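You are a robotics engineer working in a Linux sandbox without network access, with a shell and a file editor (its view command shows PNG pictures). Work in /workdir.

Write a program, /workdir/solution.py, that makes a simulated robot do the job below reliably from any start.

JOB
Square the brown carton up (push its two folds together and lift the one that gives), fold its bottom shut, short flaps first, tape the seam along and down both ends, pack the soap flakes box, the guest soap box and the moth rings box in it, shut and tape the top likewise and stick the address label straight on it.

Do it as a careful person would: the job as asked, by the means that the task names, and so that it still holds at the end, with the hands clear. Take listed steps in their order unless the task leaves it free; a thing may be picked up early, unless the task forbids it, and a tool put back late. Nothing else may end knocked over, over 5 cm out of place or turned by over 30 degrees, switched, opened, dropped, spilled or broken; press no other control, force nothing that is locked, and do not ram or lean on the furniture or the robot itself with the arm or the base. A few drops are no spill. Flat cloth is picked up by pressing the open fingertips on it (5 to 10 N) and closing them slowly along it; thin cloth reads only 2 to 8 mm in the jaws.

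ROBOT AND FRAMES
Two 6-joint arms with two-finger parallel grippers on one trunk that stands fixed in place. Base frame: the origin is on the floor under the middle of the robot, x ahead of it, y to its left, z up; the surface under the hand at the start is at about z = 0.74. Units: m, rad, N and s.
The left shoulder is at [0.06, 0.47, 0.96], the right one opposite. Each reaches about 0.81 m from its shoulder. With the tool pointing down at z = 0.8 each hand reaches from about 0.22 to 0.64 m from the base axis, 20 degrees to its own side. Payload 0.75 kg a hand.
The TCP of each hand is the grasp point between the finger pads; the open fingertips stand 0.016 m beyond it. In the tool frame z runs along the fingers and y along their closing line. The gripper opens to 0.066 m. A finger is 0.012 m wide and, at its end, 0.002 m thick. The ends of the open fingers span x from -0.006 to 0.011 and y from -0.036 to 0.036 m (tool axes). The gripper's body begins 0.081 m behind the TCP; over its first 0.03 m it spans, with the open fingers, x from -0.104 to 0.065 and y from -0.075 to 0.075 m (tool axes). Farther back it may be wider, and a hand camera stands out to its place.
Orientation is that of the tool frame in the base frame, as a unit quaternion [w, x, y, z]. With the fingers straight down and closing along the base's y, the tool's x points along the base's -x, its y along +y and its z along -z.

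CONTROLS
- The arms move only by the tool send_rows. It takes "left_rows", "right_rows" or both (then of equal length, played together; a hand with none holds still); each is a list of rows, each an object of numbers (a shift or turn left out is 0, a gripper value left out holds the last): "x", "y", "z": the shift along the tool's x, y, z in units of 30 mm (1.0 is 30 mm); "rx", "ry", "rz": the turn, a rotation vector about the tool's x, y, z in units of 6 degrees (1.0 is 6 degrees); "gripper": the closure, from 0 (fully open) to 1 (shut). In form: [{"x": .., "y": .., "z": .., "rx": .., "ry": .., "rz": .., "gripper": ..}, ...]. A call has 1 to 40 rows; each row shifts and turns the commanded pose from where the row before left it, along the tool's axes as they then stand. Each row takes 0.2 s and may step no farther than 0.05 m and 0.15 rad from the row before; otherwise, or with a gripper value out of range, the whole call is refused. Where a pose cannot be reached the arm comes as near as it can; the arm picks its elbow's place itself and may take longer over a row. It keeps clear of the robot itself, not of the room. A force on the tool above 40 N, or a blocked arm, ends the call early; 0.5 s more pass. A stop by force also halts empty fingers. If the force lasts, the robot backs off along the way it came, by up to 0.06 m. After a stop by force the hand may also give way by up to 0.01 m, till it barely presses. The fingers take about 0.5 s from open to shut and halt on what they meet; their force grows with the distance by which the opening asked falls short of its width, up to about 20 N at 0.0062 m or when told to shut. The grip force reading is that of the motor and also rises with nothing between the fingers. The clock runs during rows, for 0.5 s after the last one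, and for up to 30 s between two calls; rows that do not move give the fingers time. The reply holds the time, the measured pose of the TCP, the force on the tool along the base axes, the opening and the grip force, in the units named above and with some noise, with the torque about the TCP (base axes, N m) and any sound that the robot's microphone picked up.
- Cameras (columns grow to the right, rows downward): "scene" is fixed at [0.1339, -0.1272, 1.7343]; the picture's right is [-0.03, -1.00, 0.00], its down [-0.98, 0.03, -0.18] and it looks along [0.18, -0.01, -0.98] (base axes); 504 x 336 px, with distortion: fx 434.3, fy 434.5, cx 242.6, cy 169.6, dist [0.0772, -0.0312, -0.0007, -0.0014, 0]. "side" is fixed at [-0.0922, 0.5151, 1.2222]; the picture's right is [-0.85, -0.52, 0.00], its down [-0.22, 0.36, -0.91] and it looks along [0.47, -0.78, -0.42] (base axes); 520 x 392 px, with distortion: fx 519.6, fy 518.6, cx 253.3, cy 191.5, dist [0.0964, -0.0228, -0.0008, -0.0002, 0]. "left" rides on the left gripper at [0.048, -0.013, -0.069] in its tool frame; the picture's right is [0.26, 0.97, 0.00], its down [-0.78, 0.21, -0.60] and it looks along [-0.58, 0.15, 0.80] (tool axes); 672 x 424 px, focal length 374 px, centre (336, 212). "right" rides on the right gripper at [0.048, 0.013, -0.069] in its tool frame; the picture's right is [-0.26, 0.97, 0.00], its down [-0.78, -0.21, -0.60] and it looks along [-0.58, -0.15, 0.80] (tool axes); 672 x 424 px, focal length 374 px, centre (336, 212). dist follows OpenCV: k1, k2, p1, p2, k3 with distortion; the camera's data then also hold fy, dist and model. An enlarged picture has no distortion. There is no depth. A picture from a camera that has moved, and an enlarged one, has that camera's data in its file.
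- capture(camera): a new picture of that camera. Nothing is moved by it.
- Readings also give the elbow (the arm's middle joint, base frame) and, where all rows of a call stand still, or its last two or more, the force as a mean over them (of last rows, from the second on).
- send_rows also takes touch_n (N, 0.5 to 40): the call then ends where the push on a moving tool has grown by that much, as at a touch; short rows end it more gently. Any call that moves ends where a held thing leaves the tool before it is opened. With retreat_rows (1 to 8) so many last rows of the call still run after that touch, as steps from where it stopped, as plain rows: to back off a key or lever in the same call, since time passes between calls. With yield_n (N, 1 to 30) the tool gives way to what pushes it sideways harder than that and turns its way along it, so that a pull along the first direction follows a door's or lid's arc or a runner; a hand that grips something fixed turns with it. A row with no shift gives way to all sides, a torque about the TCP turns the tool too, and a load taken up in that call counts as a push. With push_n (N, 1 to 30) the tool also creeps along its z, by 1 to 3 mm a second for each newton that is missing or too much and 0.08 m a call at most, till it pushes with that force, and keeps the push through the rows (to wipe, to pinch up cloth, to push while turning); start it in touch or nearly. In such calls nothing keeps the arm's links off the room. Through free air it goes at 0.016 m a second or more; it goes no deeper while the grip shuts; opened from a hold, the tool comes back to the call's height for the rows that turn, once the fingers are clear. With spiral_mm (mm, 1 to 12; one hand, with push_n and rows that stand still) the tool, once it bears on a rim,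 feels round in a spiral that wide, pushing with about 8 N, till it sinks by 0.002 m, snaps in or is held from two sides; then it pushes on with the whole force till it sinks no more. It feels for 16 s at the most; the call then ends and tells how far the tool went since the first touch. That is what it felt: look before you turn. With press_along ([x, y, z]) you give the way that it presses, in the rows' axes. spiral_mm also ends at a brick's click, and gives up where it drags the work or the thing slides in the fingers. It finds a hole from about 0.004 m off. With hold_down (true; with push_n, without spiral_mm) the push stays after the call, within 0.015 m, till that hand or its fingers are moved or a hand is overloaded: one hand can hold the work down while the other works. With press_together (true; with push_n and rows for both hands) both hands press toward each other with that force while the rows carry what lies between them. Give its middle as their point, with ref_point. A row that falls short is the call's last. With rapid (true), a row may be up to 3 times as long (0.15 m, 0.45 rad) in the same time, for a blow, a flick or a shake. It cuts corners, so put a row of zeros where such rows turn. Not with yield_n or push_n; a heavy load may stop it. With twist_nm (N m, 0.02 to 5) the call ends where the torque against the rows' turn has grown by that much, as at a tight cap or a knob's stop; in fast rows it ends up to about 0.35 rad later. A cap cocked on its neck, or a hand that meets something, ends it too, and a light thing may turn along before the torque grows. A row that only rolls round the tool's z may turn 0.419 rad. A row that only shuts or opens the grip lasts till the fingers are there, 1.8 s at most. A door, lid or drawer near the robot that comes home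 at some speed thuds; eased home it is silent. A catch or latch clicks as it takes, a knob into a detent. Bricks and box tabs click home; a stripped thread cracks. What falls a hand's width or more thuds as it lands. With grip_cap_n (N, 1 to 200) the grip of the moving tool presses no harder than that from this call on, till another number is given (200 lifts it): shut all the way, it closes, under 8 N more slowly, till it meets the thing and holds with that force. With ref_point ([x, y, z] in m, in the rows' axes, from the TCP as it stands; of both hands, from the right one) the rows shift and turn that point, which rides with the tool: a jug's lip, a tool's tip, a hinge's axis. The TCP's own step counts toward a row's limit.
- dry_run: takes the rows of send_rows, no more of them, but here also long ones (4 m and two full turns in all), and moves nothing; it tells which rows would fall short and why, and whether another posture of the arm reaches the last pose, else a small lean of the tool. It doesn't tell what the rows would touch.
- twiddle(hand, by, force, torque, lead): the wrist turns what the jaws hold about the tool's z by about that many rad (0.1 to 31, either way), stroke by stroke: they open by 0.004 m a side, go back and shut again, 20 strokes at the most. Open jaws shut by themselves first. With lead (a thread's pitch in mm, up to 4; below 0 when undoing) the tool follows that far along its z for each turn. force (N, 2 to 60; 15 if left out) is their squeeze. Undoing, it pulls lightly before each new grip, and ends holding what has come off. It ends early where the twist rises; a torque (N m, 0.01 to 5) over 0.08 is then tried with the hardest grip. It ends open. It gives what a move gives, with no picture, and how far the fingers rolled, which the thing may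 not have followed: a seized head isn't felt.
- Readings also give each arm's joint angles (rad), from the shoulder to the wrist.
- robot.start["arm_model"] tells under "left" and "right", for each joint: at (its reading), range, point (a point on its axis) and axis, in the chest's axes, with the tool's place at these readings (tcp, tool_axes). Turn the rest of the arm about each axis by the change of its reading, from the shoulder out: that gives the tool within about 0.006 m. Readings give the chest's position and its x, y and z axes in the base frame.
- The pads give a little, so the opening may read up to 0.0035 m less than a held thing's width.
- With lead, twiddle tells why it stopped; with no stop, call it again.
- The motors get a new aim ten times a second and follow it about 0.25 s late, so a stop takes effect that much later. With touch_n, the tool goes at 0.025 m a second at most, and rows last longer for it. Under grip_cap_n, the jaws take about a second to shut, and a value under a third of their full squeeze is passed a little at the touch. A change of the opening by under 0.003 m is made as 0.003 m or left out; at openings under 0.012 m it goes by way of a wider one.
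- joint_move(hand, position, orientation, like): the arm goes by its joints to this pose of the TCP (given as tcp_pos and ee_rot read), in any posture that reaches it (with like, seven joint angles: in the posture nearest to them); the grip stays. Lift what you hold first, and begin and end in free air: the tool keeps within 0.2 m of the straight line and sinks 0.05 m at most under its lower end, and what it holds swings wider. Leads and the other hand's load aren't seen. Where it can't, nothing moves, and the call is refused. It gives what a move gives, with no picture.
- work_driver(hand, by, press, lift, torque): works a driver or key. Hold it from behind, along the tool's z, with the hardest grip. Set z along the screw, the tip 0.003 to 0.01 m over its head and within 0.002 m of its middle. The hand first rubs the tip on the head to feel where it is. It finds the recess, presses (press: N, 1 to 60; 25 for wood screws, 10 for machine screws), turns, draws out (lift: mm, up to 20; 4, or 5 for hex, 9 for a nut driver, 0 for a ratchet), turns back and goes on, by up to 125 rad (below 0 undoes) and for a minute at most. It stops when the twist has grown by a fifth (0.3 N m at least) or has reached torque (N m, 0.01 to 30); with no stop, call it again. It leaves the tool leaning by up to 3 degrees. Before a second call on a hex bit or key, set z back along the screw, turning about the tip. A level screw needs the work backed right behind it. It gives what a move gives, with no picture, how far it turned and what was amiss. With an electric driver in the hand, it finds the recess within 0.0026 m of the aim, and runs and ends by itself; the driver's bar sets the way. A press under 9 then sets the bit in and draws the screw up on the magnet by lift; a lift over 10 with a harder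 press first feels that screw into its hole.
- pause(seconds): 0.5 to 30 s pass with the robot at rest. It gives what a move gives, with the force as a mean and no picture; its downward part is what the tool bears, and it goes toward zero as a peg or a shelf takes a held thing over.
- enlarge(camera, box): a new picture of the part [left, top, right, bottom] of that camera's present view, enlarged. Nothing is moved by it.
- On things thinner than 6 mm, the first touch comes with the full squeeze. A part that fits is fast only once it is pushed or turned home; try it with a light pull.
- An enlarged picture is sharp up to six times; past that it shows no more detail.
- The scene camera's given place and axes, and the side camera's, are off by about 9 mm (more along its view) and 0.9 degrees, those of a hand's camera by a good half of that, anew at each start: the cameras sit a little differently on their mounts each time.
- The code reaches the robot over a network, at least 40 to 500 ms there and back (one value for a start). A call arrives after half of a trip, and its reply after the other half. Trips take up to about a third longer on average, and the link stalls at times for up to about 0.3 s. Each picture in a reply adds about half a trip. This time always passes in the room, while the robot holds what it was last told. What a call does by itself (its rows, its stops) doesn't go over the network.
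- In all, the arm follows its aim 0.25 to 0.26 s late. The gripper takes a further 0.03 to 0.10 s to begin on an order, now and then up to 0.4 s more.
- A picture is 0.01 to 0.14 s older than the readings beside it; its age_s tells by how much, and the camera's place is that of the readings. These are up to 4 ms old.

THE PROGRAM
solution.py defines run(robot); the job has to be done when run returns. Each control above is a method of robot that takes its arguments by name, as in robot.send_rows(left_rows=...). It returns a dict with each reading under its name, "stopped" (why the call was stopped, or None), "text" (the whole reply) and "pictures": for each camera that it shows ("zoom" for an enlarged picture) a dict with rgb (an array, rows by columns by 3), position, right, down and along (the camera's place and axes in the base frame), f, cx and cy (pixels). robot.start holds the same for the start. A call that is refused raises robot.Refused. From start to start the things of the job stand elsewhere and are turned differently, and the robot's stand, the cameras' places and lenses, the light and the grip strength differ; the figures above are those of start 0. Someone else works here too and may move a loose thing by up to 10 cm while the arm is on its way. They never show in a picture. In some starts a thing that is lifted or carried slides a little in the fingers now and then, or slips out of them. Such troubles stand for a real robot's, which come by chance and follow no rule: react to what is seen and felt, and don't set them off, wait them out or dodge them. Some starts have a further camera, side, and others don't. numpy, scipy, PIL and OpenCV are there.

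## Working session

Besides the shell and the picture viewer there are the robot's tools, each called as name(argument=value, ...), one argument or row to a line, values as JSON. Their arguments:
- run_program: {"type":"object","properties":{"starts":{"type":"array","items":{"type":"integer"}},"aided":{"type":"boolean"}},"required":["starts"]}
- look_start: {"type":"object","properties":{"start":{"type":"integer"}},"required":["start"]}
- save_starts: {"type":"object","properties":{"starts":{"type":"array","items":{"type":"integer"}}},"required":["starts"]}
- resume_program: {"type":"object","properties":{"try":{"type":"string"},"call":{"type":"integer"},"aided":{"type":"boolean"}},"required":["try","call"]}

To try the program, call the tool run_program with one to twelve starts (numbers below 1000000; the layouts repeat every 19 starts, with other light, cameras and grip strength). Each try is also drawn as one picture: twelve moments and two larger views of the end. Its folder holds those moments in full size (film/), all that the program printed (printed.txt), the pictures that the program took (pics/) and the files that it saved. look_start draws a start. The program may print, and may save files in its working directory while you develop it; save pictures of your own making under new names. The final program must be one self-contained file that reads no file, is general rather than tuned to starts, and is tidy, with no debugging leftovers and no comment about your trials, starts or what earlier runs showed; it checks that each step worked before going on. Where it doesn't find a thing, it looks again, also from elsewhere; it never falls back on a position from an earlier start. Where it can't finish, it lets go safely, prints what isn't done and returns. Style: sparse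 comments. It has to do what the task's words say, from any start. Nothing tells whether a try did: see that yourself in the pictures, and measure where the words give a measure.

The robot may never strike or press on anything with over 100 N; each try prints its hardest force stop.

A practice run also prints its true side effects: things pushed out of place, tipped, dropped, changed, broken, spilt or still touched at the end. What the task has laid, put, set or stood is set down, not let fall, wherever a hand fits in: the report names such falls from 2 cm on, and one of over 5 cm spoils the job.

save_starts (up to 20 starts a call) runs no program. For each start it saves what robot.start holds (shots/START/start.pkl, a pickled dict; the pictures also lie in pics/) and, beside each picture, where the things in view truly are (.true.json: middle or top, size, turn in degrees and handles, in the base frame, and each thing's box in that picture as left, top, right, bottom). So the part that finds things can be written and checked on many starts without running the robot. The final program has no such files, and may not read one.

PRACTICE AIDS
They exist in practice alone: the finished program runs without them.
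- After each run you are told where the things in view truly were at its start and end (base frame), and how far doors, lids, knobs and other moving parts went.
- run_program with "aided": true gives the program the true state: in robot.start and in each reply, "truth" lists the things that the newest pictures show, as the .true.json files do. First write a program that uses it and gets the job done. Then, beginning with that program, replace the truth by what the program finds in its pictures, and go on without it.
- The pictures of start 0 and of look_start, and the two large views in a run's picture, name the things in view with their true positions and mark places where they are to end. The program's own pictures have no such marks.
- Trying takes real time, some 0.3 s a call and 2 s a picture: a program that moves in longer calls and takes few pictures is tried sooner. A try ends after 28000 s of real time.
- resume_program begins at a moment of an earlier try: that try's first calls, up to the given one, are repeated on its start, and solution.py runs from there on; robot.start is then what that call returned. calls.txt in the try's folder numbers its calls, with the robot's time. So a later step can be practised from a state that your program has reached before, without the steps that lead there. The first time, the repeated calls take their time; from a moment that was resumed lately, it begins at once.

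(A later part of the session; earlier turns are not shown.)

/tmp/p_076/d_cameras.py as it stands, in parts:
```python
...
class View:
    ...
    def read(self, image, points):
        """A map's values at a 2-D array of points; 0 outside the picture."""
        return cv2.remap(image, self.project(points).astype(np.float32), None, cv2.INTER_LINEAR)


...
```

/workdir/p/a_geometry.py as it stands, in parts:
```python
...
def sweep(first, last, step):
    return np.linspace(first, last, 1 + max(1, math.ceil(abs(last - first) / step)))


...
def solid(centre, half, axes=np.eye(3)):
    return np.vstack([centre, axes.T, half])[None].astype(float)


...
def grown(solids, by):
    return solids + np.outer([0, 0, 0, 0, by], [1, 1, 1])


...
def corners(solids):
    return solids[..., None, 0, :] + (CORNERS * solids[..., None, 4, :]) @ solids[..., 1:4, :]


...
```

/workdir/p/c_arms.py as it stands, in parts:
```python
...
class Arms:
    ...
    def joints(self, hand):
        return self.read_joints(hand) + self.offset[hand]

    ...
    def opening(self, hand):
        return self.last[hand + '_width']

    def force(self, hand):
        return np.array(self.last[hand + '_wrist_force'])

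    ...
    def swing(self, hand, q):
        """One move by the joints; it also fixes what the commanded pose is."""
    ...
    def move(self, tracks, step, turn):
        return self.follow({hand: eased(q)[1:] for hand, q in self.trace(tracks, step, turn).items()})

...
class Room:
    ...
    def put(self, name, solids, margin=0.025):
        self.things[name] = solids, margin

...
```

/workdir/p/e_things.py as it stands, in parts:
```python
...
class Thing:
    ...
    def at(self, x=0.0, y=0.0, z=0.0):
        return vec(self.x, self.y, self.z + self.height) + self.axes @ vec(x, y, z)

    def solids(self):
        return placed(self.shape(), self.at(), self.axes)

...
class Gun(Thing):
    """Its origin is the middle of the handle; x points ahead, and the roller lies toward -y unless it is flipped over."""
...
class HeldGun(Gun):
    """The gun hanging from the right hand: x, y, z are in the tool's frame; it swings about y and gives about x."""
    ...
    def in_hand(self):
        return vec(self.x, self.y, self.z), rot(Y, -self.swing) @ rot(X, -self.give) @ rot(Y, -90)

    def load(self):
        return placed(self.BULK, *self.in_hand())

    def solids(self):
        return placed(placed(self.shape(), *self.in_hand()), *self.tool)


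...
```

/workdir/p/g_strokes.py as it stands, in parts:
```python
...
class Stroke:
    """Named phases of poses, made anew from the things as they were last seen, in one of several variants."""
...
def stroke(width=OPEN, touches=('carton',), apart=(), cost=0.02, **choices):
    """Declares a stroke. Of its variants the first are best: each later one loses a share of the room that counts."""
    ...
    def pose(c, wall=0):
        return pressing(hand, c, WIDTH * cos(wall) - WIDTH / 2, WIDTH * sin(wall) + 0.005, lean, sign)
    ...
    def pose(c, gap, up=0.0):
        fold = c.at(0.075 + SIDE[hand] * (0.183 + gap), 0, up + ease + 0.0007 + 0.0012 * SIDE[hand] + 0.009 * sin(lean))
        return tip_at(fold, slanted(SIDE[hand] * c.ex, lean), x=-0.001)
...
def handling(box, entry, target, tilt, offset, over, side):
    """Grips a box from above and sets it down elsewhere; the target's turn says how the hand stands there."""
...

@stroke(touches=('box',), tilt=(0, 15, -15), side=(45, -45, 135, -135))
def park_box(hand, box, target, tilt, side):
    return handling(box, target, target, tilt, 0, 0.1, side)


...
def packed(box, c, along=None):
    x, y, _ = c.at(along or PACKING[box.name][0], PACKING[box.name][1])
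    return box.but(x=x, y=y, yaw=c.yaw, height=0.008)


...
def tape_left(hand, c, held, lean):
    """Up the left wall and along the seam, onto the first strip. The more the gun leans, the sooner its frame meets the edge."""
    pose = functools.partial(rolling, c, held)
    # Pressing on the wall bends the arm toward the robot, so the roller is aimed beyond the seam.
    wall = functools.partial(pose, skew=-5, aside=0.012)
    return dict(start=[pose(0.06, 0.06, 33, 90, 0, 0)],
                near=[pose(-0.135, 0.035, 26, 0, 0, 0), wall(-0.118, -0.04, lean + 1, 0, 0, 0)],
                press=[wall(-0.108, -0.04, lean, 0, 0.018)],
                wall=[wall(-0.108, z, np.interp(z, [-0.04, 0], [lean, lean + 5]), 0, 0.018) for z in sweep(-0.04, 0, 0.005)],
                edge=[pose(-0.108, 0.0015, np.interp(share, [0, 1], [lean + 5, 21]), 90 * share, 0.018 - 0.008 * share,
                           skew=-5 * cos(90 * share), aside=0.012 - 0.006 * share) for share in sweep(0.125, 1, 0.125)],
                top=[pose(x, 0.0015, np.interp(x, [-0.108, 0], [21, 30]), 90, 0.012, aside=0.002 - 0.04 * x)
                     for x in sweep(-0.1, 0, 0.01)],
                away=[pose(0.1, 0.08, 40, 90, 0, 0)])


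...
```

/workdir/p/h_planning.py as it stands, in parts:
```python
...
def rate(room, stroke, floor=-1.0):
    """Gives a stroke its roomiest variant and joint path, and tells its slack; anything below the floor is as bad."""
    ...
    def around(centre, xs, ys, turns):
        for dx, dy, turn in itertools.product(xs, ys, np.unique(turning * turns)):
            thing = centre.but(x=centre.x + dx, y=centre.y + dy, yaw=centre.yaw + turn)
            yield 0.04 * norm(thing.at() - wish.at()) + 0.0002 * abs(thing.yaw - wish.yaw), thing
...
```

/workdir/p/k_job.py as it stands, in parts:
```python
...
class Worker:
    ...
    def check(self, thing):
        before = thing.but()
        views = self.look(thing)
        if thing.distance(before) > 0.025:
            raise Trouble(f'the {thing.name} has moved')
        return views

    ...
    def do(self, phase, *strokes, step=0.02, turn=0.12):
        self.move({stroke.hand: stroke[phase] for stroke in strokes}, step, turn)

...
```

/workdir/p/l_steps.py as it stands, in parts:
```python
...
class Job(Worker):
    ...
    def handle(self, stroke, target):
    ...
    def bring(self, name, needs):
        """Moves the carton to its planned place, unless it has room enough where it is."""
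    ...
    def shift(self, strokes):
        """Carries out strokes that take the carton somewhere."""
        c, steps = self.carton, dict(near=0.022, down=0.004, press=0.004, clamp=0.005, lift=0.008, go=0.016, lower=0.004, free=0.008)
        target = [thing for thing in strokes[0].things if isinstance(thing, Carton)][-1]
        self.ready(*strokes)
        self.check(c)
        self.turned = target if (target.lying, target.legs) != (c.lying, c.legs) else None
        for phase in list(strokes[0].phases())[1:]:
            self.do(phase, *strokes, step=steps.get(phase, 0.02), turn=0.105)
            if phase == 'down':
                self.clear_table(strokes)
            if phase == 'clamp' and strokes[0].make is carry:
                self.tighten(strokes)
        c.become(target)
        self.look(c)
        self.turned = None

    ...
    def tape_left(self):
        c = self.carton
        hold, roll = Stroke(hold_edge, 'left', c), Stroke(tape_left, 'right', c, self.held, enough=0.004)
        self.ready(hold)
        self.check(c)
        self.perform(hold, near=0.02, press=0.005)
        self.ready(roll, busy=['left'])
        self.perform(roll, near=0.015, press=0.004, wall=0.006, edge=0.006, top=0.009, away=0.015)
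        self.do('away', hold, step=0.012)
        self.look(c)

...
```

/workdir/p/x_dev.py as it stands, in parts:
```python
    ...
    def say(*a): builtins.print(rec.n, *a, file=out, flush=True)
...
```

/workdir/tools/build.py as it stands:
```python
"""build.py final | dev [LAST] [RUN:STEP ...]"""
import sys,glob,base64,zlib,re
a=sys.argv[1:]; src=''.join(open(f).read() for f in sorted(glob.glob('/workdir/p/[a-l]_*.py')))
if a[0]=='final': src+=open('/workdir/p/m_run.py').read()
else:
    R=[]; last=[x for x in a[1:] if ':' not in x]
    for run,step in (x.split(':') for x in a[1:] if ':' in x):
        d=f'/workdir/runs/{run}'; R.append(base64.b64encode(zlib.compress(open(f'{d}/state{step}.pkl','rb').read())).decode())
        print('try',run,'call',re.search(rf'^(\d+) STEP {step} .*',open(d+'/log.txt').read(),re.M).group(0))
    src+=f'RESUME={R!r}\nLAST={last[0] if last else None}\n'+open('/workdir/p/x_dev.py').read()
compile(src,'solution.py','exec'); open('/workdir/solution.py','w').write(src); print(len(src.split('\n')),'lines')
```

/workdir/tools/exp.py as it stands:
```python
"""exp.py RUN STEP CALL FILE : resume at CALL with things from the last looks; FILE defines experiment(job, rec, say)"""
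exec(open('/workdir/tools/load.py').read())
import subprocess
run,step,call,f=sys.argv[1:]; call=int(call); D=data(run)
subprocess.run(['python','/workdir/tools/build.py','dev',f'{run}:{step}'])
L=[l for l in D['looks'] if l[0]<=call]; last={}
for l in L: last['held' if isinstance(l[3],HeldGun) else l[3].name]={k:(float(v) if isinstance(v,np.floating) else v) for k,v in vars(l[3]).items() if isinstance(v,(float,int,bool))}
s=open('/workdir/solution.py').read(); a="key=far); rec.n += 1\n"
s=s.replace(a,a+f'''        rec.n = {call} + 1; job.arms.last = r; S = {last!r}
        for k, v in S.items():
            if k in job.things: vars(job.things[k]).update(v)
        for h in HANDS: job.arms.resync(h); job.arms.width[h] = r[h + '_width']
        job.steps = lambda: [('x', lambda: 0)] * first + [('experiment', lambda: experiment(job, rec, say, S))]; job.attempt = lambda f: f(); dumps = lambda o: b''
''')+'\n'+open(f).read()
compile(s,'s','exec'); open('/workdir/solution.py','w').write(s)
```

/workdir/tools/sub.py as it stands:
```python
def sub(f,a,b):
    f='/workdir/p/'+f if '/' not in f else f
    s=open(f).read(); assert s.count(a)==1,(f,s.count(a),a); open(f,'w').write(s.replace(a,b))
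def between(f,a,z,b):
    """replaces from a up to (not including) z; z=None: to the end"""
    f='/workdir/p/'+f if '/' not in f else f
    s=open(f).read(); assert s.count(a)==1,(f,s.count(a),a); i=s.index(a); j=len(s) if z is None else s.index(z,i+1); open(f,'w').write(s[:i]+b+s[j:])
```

```bash
cd /workdir && export OMP_NUM_THREADS=1 && cat > /tmp/x1.py <<'E'
def experiment(job, rec, say, S):
    arms, c = job.arms, job.carton
    job.held = HeldGun(**S['held']); job.held.give = 0; arms.load['right'] = job.held.load()
    roll = Stroke(tape_left, 'right', c, job.held, enough=0.004); roll.variant = dict(lean=11)
    job.room.things.clear(); job.room.put('x', solid(-Z, (.01, .01, .01)))
    arms.swing('right', arms.joints('right'))
    def show(tag):
        job.eyes.around('scene', corners(grown(c.solids(), 0.05)).reshape(-1, 3))
        T = rec.truth; g, k = T.get('red tape gun'), T.get('brown carton')
        p, R = arms.pose('right'); o, Q = job.held.in_hand(); rol = (p + R @ (o + Q @ Gun.ROLLER) - c.at()) @ c.axes * 1e3
        d = R.T @ (np.array(g['centre']) - g['handles'][0]); a = R.T @ (np.array(g['handles'][0]) - p)
        say('X', tag, rol.round(), 'F', arms.force('right').round(), 'w%.1f' % (arms.opening('right') * 1e3), 'handle', (a * 1e3).round(), 'd', (d * 1e3).round(),
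            'G', g['centre'], 'C', k and (k['centre'], k['yaw'], k['tilt']), arms.heard); arms.heard = ''
    job.do('near', roll, step=0.015); show('near')
    job.do('press', roll, step=0.004); show('press')
    job.do('wall', roll, step=0.006); show('wall')
    for ph, n in (('edge', 2), ('top', 1)):
        P = roll[ph]
        for i in range(0, len(P), n):
            job.move({'right': P[i:i + n]}, 0.008); show(f'{ph}{i}')
    job.do('away', roll, step=0.015); show('away')
E
python tools/exp.py 092_start67 5 418 /tmp/x1.py
```

```text
try 092_start67 call 344 STEP 5 tape the bottom clock 722 real 761
2674 lines
```

resume_program(
  try="092_start67",
  call=418,
  aided=true,
)

```text
start 67: the program ran to its end; ended at 943 s after 40 calls; force stops 0; side effects: parcel front bottom is still touched; parcel gun is still touched; picture: runs/093_start67/film.png
truly, at the start (base frame, m): brown carton middle [0.423, -0.125, 0.742], turned -118.0 degrees; soap flakes box middle [0.401, 0.093, 0.77], turned -168.0 degrees; brown carton inside top [0.386, -0.105, 0.818], turned -118.0 degrees; guest soap box middle [0.402, 0.199, 0.76], turned -47.0 degrees; moth rings box middle [0.302, 0.177, 0.771], turned 36.0 degrees; address label middle [0.517, 0.182, 0.815], turned -98.0 degrees; brown carton front bottom flap middle [0.347, -0.085, 0.742], turned to 0.0 degrees (shut 90.0, open 0.0); brown carton back bottom flap middle [0.277, -0.217, 0.751], turned to 0.0 degrees (shut 90.0, open 0.0); brown carton left bottom flap middle [0.364, -0.06, 0.748], turned to 0.0 degrees (shut 90.0, open 0.0); brown carton back wall middle [0.354, -0.257, 0.751], turned to 178.0 degrees (shut 90.0, open 0.0); brown carton left wall middle [0.437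, -0.098, 0.748], turned to 2.0 degrees (shut 90.0, open 0.0); brown carton right bottom flap middle [0.267, -0.246, 0.744], turned to -0.0 degrees (shut 90.0, open 0.0); brown carton left top flap middle [0.51, -0.136, 0.748], turned to 0.0 degrees (shut 90.0, open 0.0); brown carton front top flap middle [0.5, -0.165, 0.742], turned to 0.0 degrees (shut 90.0, open 0.0); brown carton back top flap middle [0.43, -0.297, 0.751], turned to 0.0 degrees (shut 90.0, open 0.0); label feeder middle [0.543, 0.179, 0.777], turned -98.0 degrees
truly, at the end (base frame, m): brown carton middle [0.253, -0.162, 0.864], turned -100.0 degrees; soap flakes box middle [0.45, 0.3, 0.77], turned -44.0 degrees; brown carton inside top [0.329, -0.174, 0.906], turned -100.0 degrees; guest soap box middle [0.256, 0.395, 0.76], turned 91.0 degrees; moth rings box middle [0.375, 0.422, 0.771], turned 0.0 degrees; address label middle [0.517, 0.182, 0.815], turned -98.0 degrees; brown carton front bottom flap middle [0.291, -0.168, 0.912], turned to 90.3 degrees (shut 90.0, open 0.0); brown carton left bottom flap middle [0.339, -0.108, 0.908], turned to 90.0 degrees (shut 90.0, open 0.0); brown carton back bottom flap middle [0.366, -0.183, 0.912], turned to 90.2 degrees (shut 90.0, open 0.0); brown carton left wall middle [0.347, -0.07, 0.864], turned to 88.9 degrees (shut 90.0, open 0.0); brown carton right bottom flap middle [0.317, -0.244, 0.908], turned to 90.0 degrees (shut 90.0, open 0.0); red tape gun middle [0.301, -0.321, 1.147], turned 88.0 degrees; brown carton back wall middle [0.404, -0.19, 0.864], turned to 91.1 degrees (shut 90.0, open 0.0); brown carton front top flap middle [0.253, -0.162, 0.778], turned to 0.2 degrees (shut 90.0, open 0.0); brown carton right wall middle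 [0.311, -0.281, 0.864], turned to 88.9 degrees (shut 90.0, open 0.0); brown carton left top flap middle [0.347, -0.07, 0.782], turned to -0.0 degrees (shut 90.0, open 0.0)
truly, parts that move: brown carton front bottom flap turns from 90 (shut) to 0 (open) degrees: 0 at the start, -2.7 to 90.4 on the way, 90.3 at the end; brown carton back bottom flap turns from 90 (shut) to 0 (open) degrees: 0 at the start, -4.8 to 90.3 on the way, 90.2 at the end; brown carton left bottom flap turns from 90 (shut) to 0 (open) degrees: 0 at the start, 0 to 95.3 on the way, 90 at the end; brown carton back wall turns from 90 (shut) to 0 (open) degrees: 178 at the start, 87.6 to 178 on the way, 91.1 at the end; brown carton left wall turns from 90 (shut) to 0 (open) degrees: 2 at the start, 2 to 92.4 on the way, 88.9 at the end; brown carton right bottom flap turns from 90 (shut) to 0 (open) degrees: -0 at the start, -0 to 95.5 on the way, 90 at the end; brown carton left top flap turns from 90 (shut) to 0 (open) degrees: 0 at the start, 0 to 0 on the way, -0 at the end; brown carton front top flap turns from 90 (shut) to 0 (open) degrees: 0 at the start, -1.5 to 2.2 on the way, 0.2 at the end
finished | call 458 real 99
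```

```bash
cd /workdir && grep ' X ' runs/093_start67/log.txt | cut -c1-220
```

```text
422 X near [-128.   12.  -37.] F [ -9. -11. -12.] w21.8 handle [-2.  6. 10.] d [-2. 12. 94.] G [0.358, -0.026, 1.023] C ([0.254, -0.158, 0.864], -98.0, 90) 
424 X press [-88.   8. -33.] F [-3.  1. -6.] w22.9 handle [-2.  4. 11.] d [-2. 28. 91.] G [0.354, -0.038, 1.027] C ([0.252, -0.161, 0.864], -99.0, 90) heard: rip
426 X wall [-86.   5.  -4.] F [ -0.   5. -10.] w22.9 handle [-2.  5. 11.] d [-3. 28. 91.] G [0.351, -0.049, 1.06] C ([0.252, -0.161, 0.864], -100.0, 90) heard: rip
428 X edge0 [-86.   5.  -5.] F [12. 16.  6.] w22.9 handle [-2.  5. 11.] d [-3. 27. 91.] G [0.35, -0.051, 1.059] C ([0.252, -0.161, 0.864], -100.0, 90) 
430 X edge2 [-86.   4.  -6.] F [12. 15.  4.] w22.9 handle [-2.  4. 11.] d [-3. 28. 91.] G [0.348, -0.053, 1.058] C ([0.252, -0.161, 0.864], -100.0, 90) 
432 X edge4 [-86.   4.  -5.] F [ 8. 13.  1.] w22.9 handle [-3.  5. 12.] d [-2. 27. 91.] G [0.347, -0.056, 1.059] C ([0.252, -0.161, 0.864], -100.0, 90) 
434 X edge6 [-86.   5.  -2.] F [10. 13.  4.] w22.7 handle [-3.  5. 12.] d [-2. 27. 91.] G [0.345, -0.06, 1.063] C ([0.252, -0.161, 0.864], -100.0, 90) 
436 X top0 [-84.   2.   1.] F [ 9. 12.  7.] w22.7 handle [-4.  4. 11.] d [-2. 27. 92.] G [0.341, -0.067, 1.067] C ([0.252, -0.161, 0.864], -100.0, 90) 
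438 X top1 [-79.   1.   4.] F [10. 14.  6.] w22.9 handle [-4.  5. 11.] d [-2. 27. 91.] G [0.338, -0.075, 1.071] C ([0.252, -0.161, 0.864], -100.0, 90) 
440 X top2 [-64.   2.   9.] F [5. 7. 8.] w22.9 handle [-3.  5. 12.] d [-2. 27. 91.] G [0.336, -0.092, 1.076] C ([0.252, -0.161, 0.864], -100.0, 90) 
442 X top3 [-51.   5.   8.] F [ 7.  6. 10.] w22.9 handle [-4.  5. 12.] d [-1. 27. 91.] G [0.336, -0.107, 1.075] C ([0.252, -0.161, 0.864], -100.0, 90) 
444 X top4 [-40.   7.   8.] F [8. 6. 9.] w22.7 handle [-4.  4. 12.] d [-3. 27. 91.] G [0.335, -0.121, 1.075] C ([0.253, -0.162, 0.864], -100.0, 90) heard: rip
446 X top5 [-30.   5.   8.] F [ 7.  5. 10.] w22.7 handle [-4.  3. 12.] d [-3. 28. 91.] G [0.333, -0.133, 1.075] C ([0.253, -0.162, 0.864], -100.0, 90) heard: rip
448 X top6 [-23.   3.   7.] F [5. 6. 8.] w22.7 handle [-4.  4. 12.] d [-3. 27. 91.] G [0.329, -0.142, 1.075] C ([0.253, -0.162, 0.864], -100.0, 90) 
450 X top7 [-12.   3.   7.] F [7. 4. 9.] w22.7 handle [-4.  4. 11.] d [-3. 28. 92.] G [0.327, -0.155, 1.074] C ([0.253, -0.162, 0.864], -100.0, 90) 
452 X top8 [-3.  2.  6.] F [6. 5. 8.] w22.7 handle [-5.  3. 12.] d [-3. 28. 91.] G [0.325, -0.167, 1.074] C ([0.253, -0.162, 0.864], -100.0, 90) 
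454 X top9 [9. 2. 6.] F [5. 5. 7.] w22.7 handle [-5.  4. 12.] d [-3. 27. 91.] G [0.323, -0.179, 1.073] C ([0.253, -0.162, 0.864], -100.0, 90) 
456 X top10 [18.  0.  6.] F [5. 5. 7.] w22.7 handle [-5.  4. 12.] d [-3. 27. 91.] G [0.32, -0.191, 1.073] C ([0.253, -0.162, 0.864], -100.0, 90) 
458 X away [106.  -1.  93.] F [ -4.   3. -10.] w21.6 handle [-6.  4. 13.] d [-4. 17. 94.] G [0.301, -0.321, 1.147] C ([0.253, -0.162, 0.864], -100.0, 90) heard: snap
```

```bash
cd /workdir && export OMP_NUM_THREADS=1 && cat /tmp/plans.py; python /tmp/plans.py 0 1 7 10 12 17 2>&1 | cut -c1-250 | tail -12; python - <<'E'
exec(open('/workdir/tools/sub.py').read())
between('g_strokes.py',"    wall = functools.partial(pose, skew=-5, aside=0.012)\n","                away=[pose(0.1, 0.08, 40, 90, 0, 0)])",
'''    wall = functools.partial(pose, skew=-5, aside=0.015)
    top = [pose(x, 0.0015, np.interp(x, [-0.098, 0], [21, 30]), 90, 0.012, aside=0.002 - 0.04 * x) for x in sweep(-0.098, 0, 0.01)]
    return dict(start=[pose(0.06, 0.06, 33, 90, 0, 0)],
                near=[pose(-0.135, 0.035, 26, 0, 0, 0), wall(-0.118, -0.04, lean + 1, 0, 0, 0)],
                press=[wall(-0.108, -0.04, lean, 0, 0.018)],
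                wall=[wall(-0.108, z, np.interp(z, [-0.04, 0], [lean, lean + 5]), 0, 0.018, aside=0.017 + 0.05 * z)
                      for z in sweep(-0.04, 0, 0.005)],
                edge=[pose(x, z, 21 + (lean - 16) * rest, 90, 0.0125, skew=-5 * rest, aside=0.005 + 0.011 * rest)
                      for x, z, rest in ((-0.104, 0.01, 0.7), (-0.104, 0.018, 0.3), (-0.098, 0.018, 0))],
                land=top[:1], top=top,
''')
sub('l_steps.py','wall=0.006, edge=0.006, top=0.009','wall=0.006, edge=0.005, land=0.005, top=0.009')
sub('g_strokes.py','''@stroke(touches=('box',), tilt=(0, 15, -15), side=(45, -45, 135, -135))
def park_box(hand, box, target, tilt, side):
    return handling(box, target, target, tilt, 0, 0.1, side)
''','''@stroke(touches=('box',), tilt=(0, 15, -15), side=(45, -45, 135, -135), end=(0, 1, -1))
def park_box(hand, box, target, tilt, side, end):
    return handling(box, target, target, tilt, end * (box.size[1] / 2 - 0.02), 0.1, side)
''')
sub('l_steps.py','''            self.check(c)
            self.handle(Stroke(pack_box, 'left', box, c), packed(box, c))
''','''            self.check(c)
            if rate(self.room, Stroke(pack_box, 'left', box, c)) < -0.002:
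                self.bring('top', lambda c: [Stroke(pack_box, 'left', box, c)])
            self.handle(Stroke(pack_box, 'left', box, c), packed(box, c))
''')
E
python /tmp/plans.py 0 1 7 10 12 17 2>&1 | cut -c1-250 | tail -12
```

```text
exec(open('/workdir/tools/load.py').read())
RUNS={0:'076_start0',14:'076_start14',**{s:f'078_start{s}' for s in (1,2,3,5,6,7,8,10,11,12)},**{s:f'083_start{s}' for s in (4,9,13,15,16,17,18)}}
for s in map(int,sys.argv[1:]):
    job=state(RUNS[s],1); job.update(); room=job.room
    for n in BOXES: room.put(n,NOTHING)
    t=time.time(); plan=plan_places(room,job.carton,job.label())
    print(s,'%.0fs'%(time.time()-t),*(f'{k} {v.slack*1e3:.0f}'+(str([a for a in low(room,v.needs) if a[1]<4]).replace("'","") if v.slack<0.004 else '') for k,v in plan.items()),sep=' | ',flush=True)
0 | 9s | bottom 15 | square 3[(bracel, 3)] | stand 10 | top 9 | bottom tape 7 | turn over 12 | top tape 12 | label 15
1 | 4s | bottom 15 | square 10 | stand 15 | top 12 | bottom tape 7 | turn over 14 | top tape 12 | label 15
7 | 5s | bottom 15 | square 14 | stand 10 | top 7 | bottom tape 10 | turn over 12 | top tape 12 | label 12
10 | 4s | bottom 14 | square 14 | stand 15 | top 9 | bottom tape 7 | turn over 12 | top tape 12 | label 15
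12 | 3s | bottom 15 | square 13 | stand 15 | top 12 | bottom tape 7 | turn over 12 | top tape 12 | label 15
17 | 45s | bottom 12 | square -6[(bracel, -5), (stop_foldl, -6)] | stand 9 | top 9 | bottom tape 10 | turn over 1[(carryl, 1)] | top tape 12 | label 15
0 | 9s | bottom 15 | square 3[(bracel, 3)] | stand 10 | top 9 | bottom tape 7 | turn over 12 | top tape 12 | label 15
1 | 3s | bottom 15 | square 10 | stand 15 | top 12 | bottom tape 7 | turn over 14 | top tape 12 | label 15
7 | 5s | bottom 15 | square 14 | stand 10 | top 7 | bottom tape 7 | turn over 12 | top tape 12 | label 12
10 | 4s | bottom 14 | square 14 | stand 15 | top 9 | bottom tape 7 | turn over 12 | top tape 12 | label 15
12 | 3s | bottom 15 | square 13 | stand 15 | top 12 | bottom tape 7 | turn over 12 | top tape 12 | label 15
17 | 41s | bottom 12 | square -6[(bracel, -5), (stop_foldl, -6)] | stand 9 | top 9 | bottom tape 10 | turn over 1[(carryl, 1)] | top tape 12 | label 15
```

```bash
cd /workdir && export OMP_NUM_THREADS=1 && python tools/build.py dev && python tools/smoke.py 2>&1 | tail -3 && python tools/smoke.py 7 9 2>&1 | tail -3
```

```text
2677 lines
finished | call 725 real 13
calls 726
490 to pack_box test; trying again
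finished | call 825 real 24
calls 826
```

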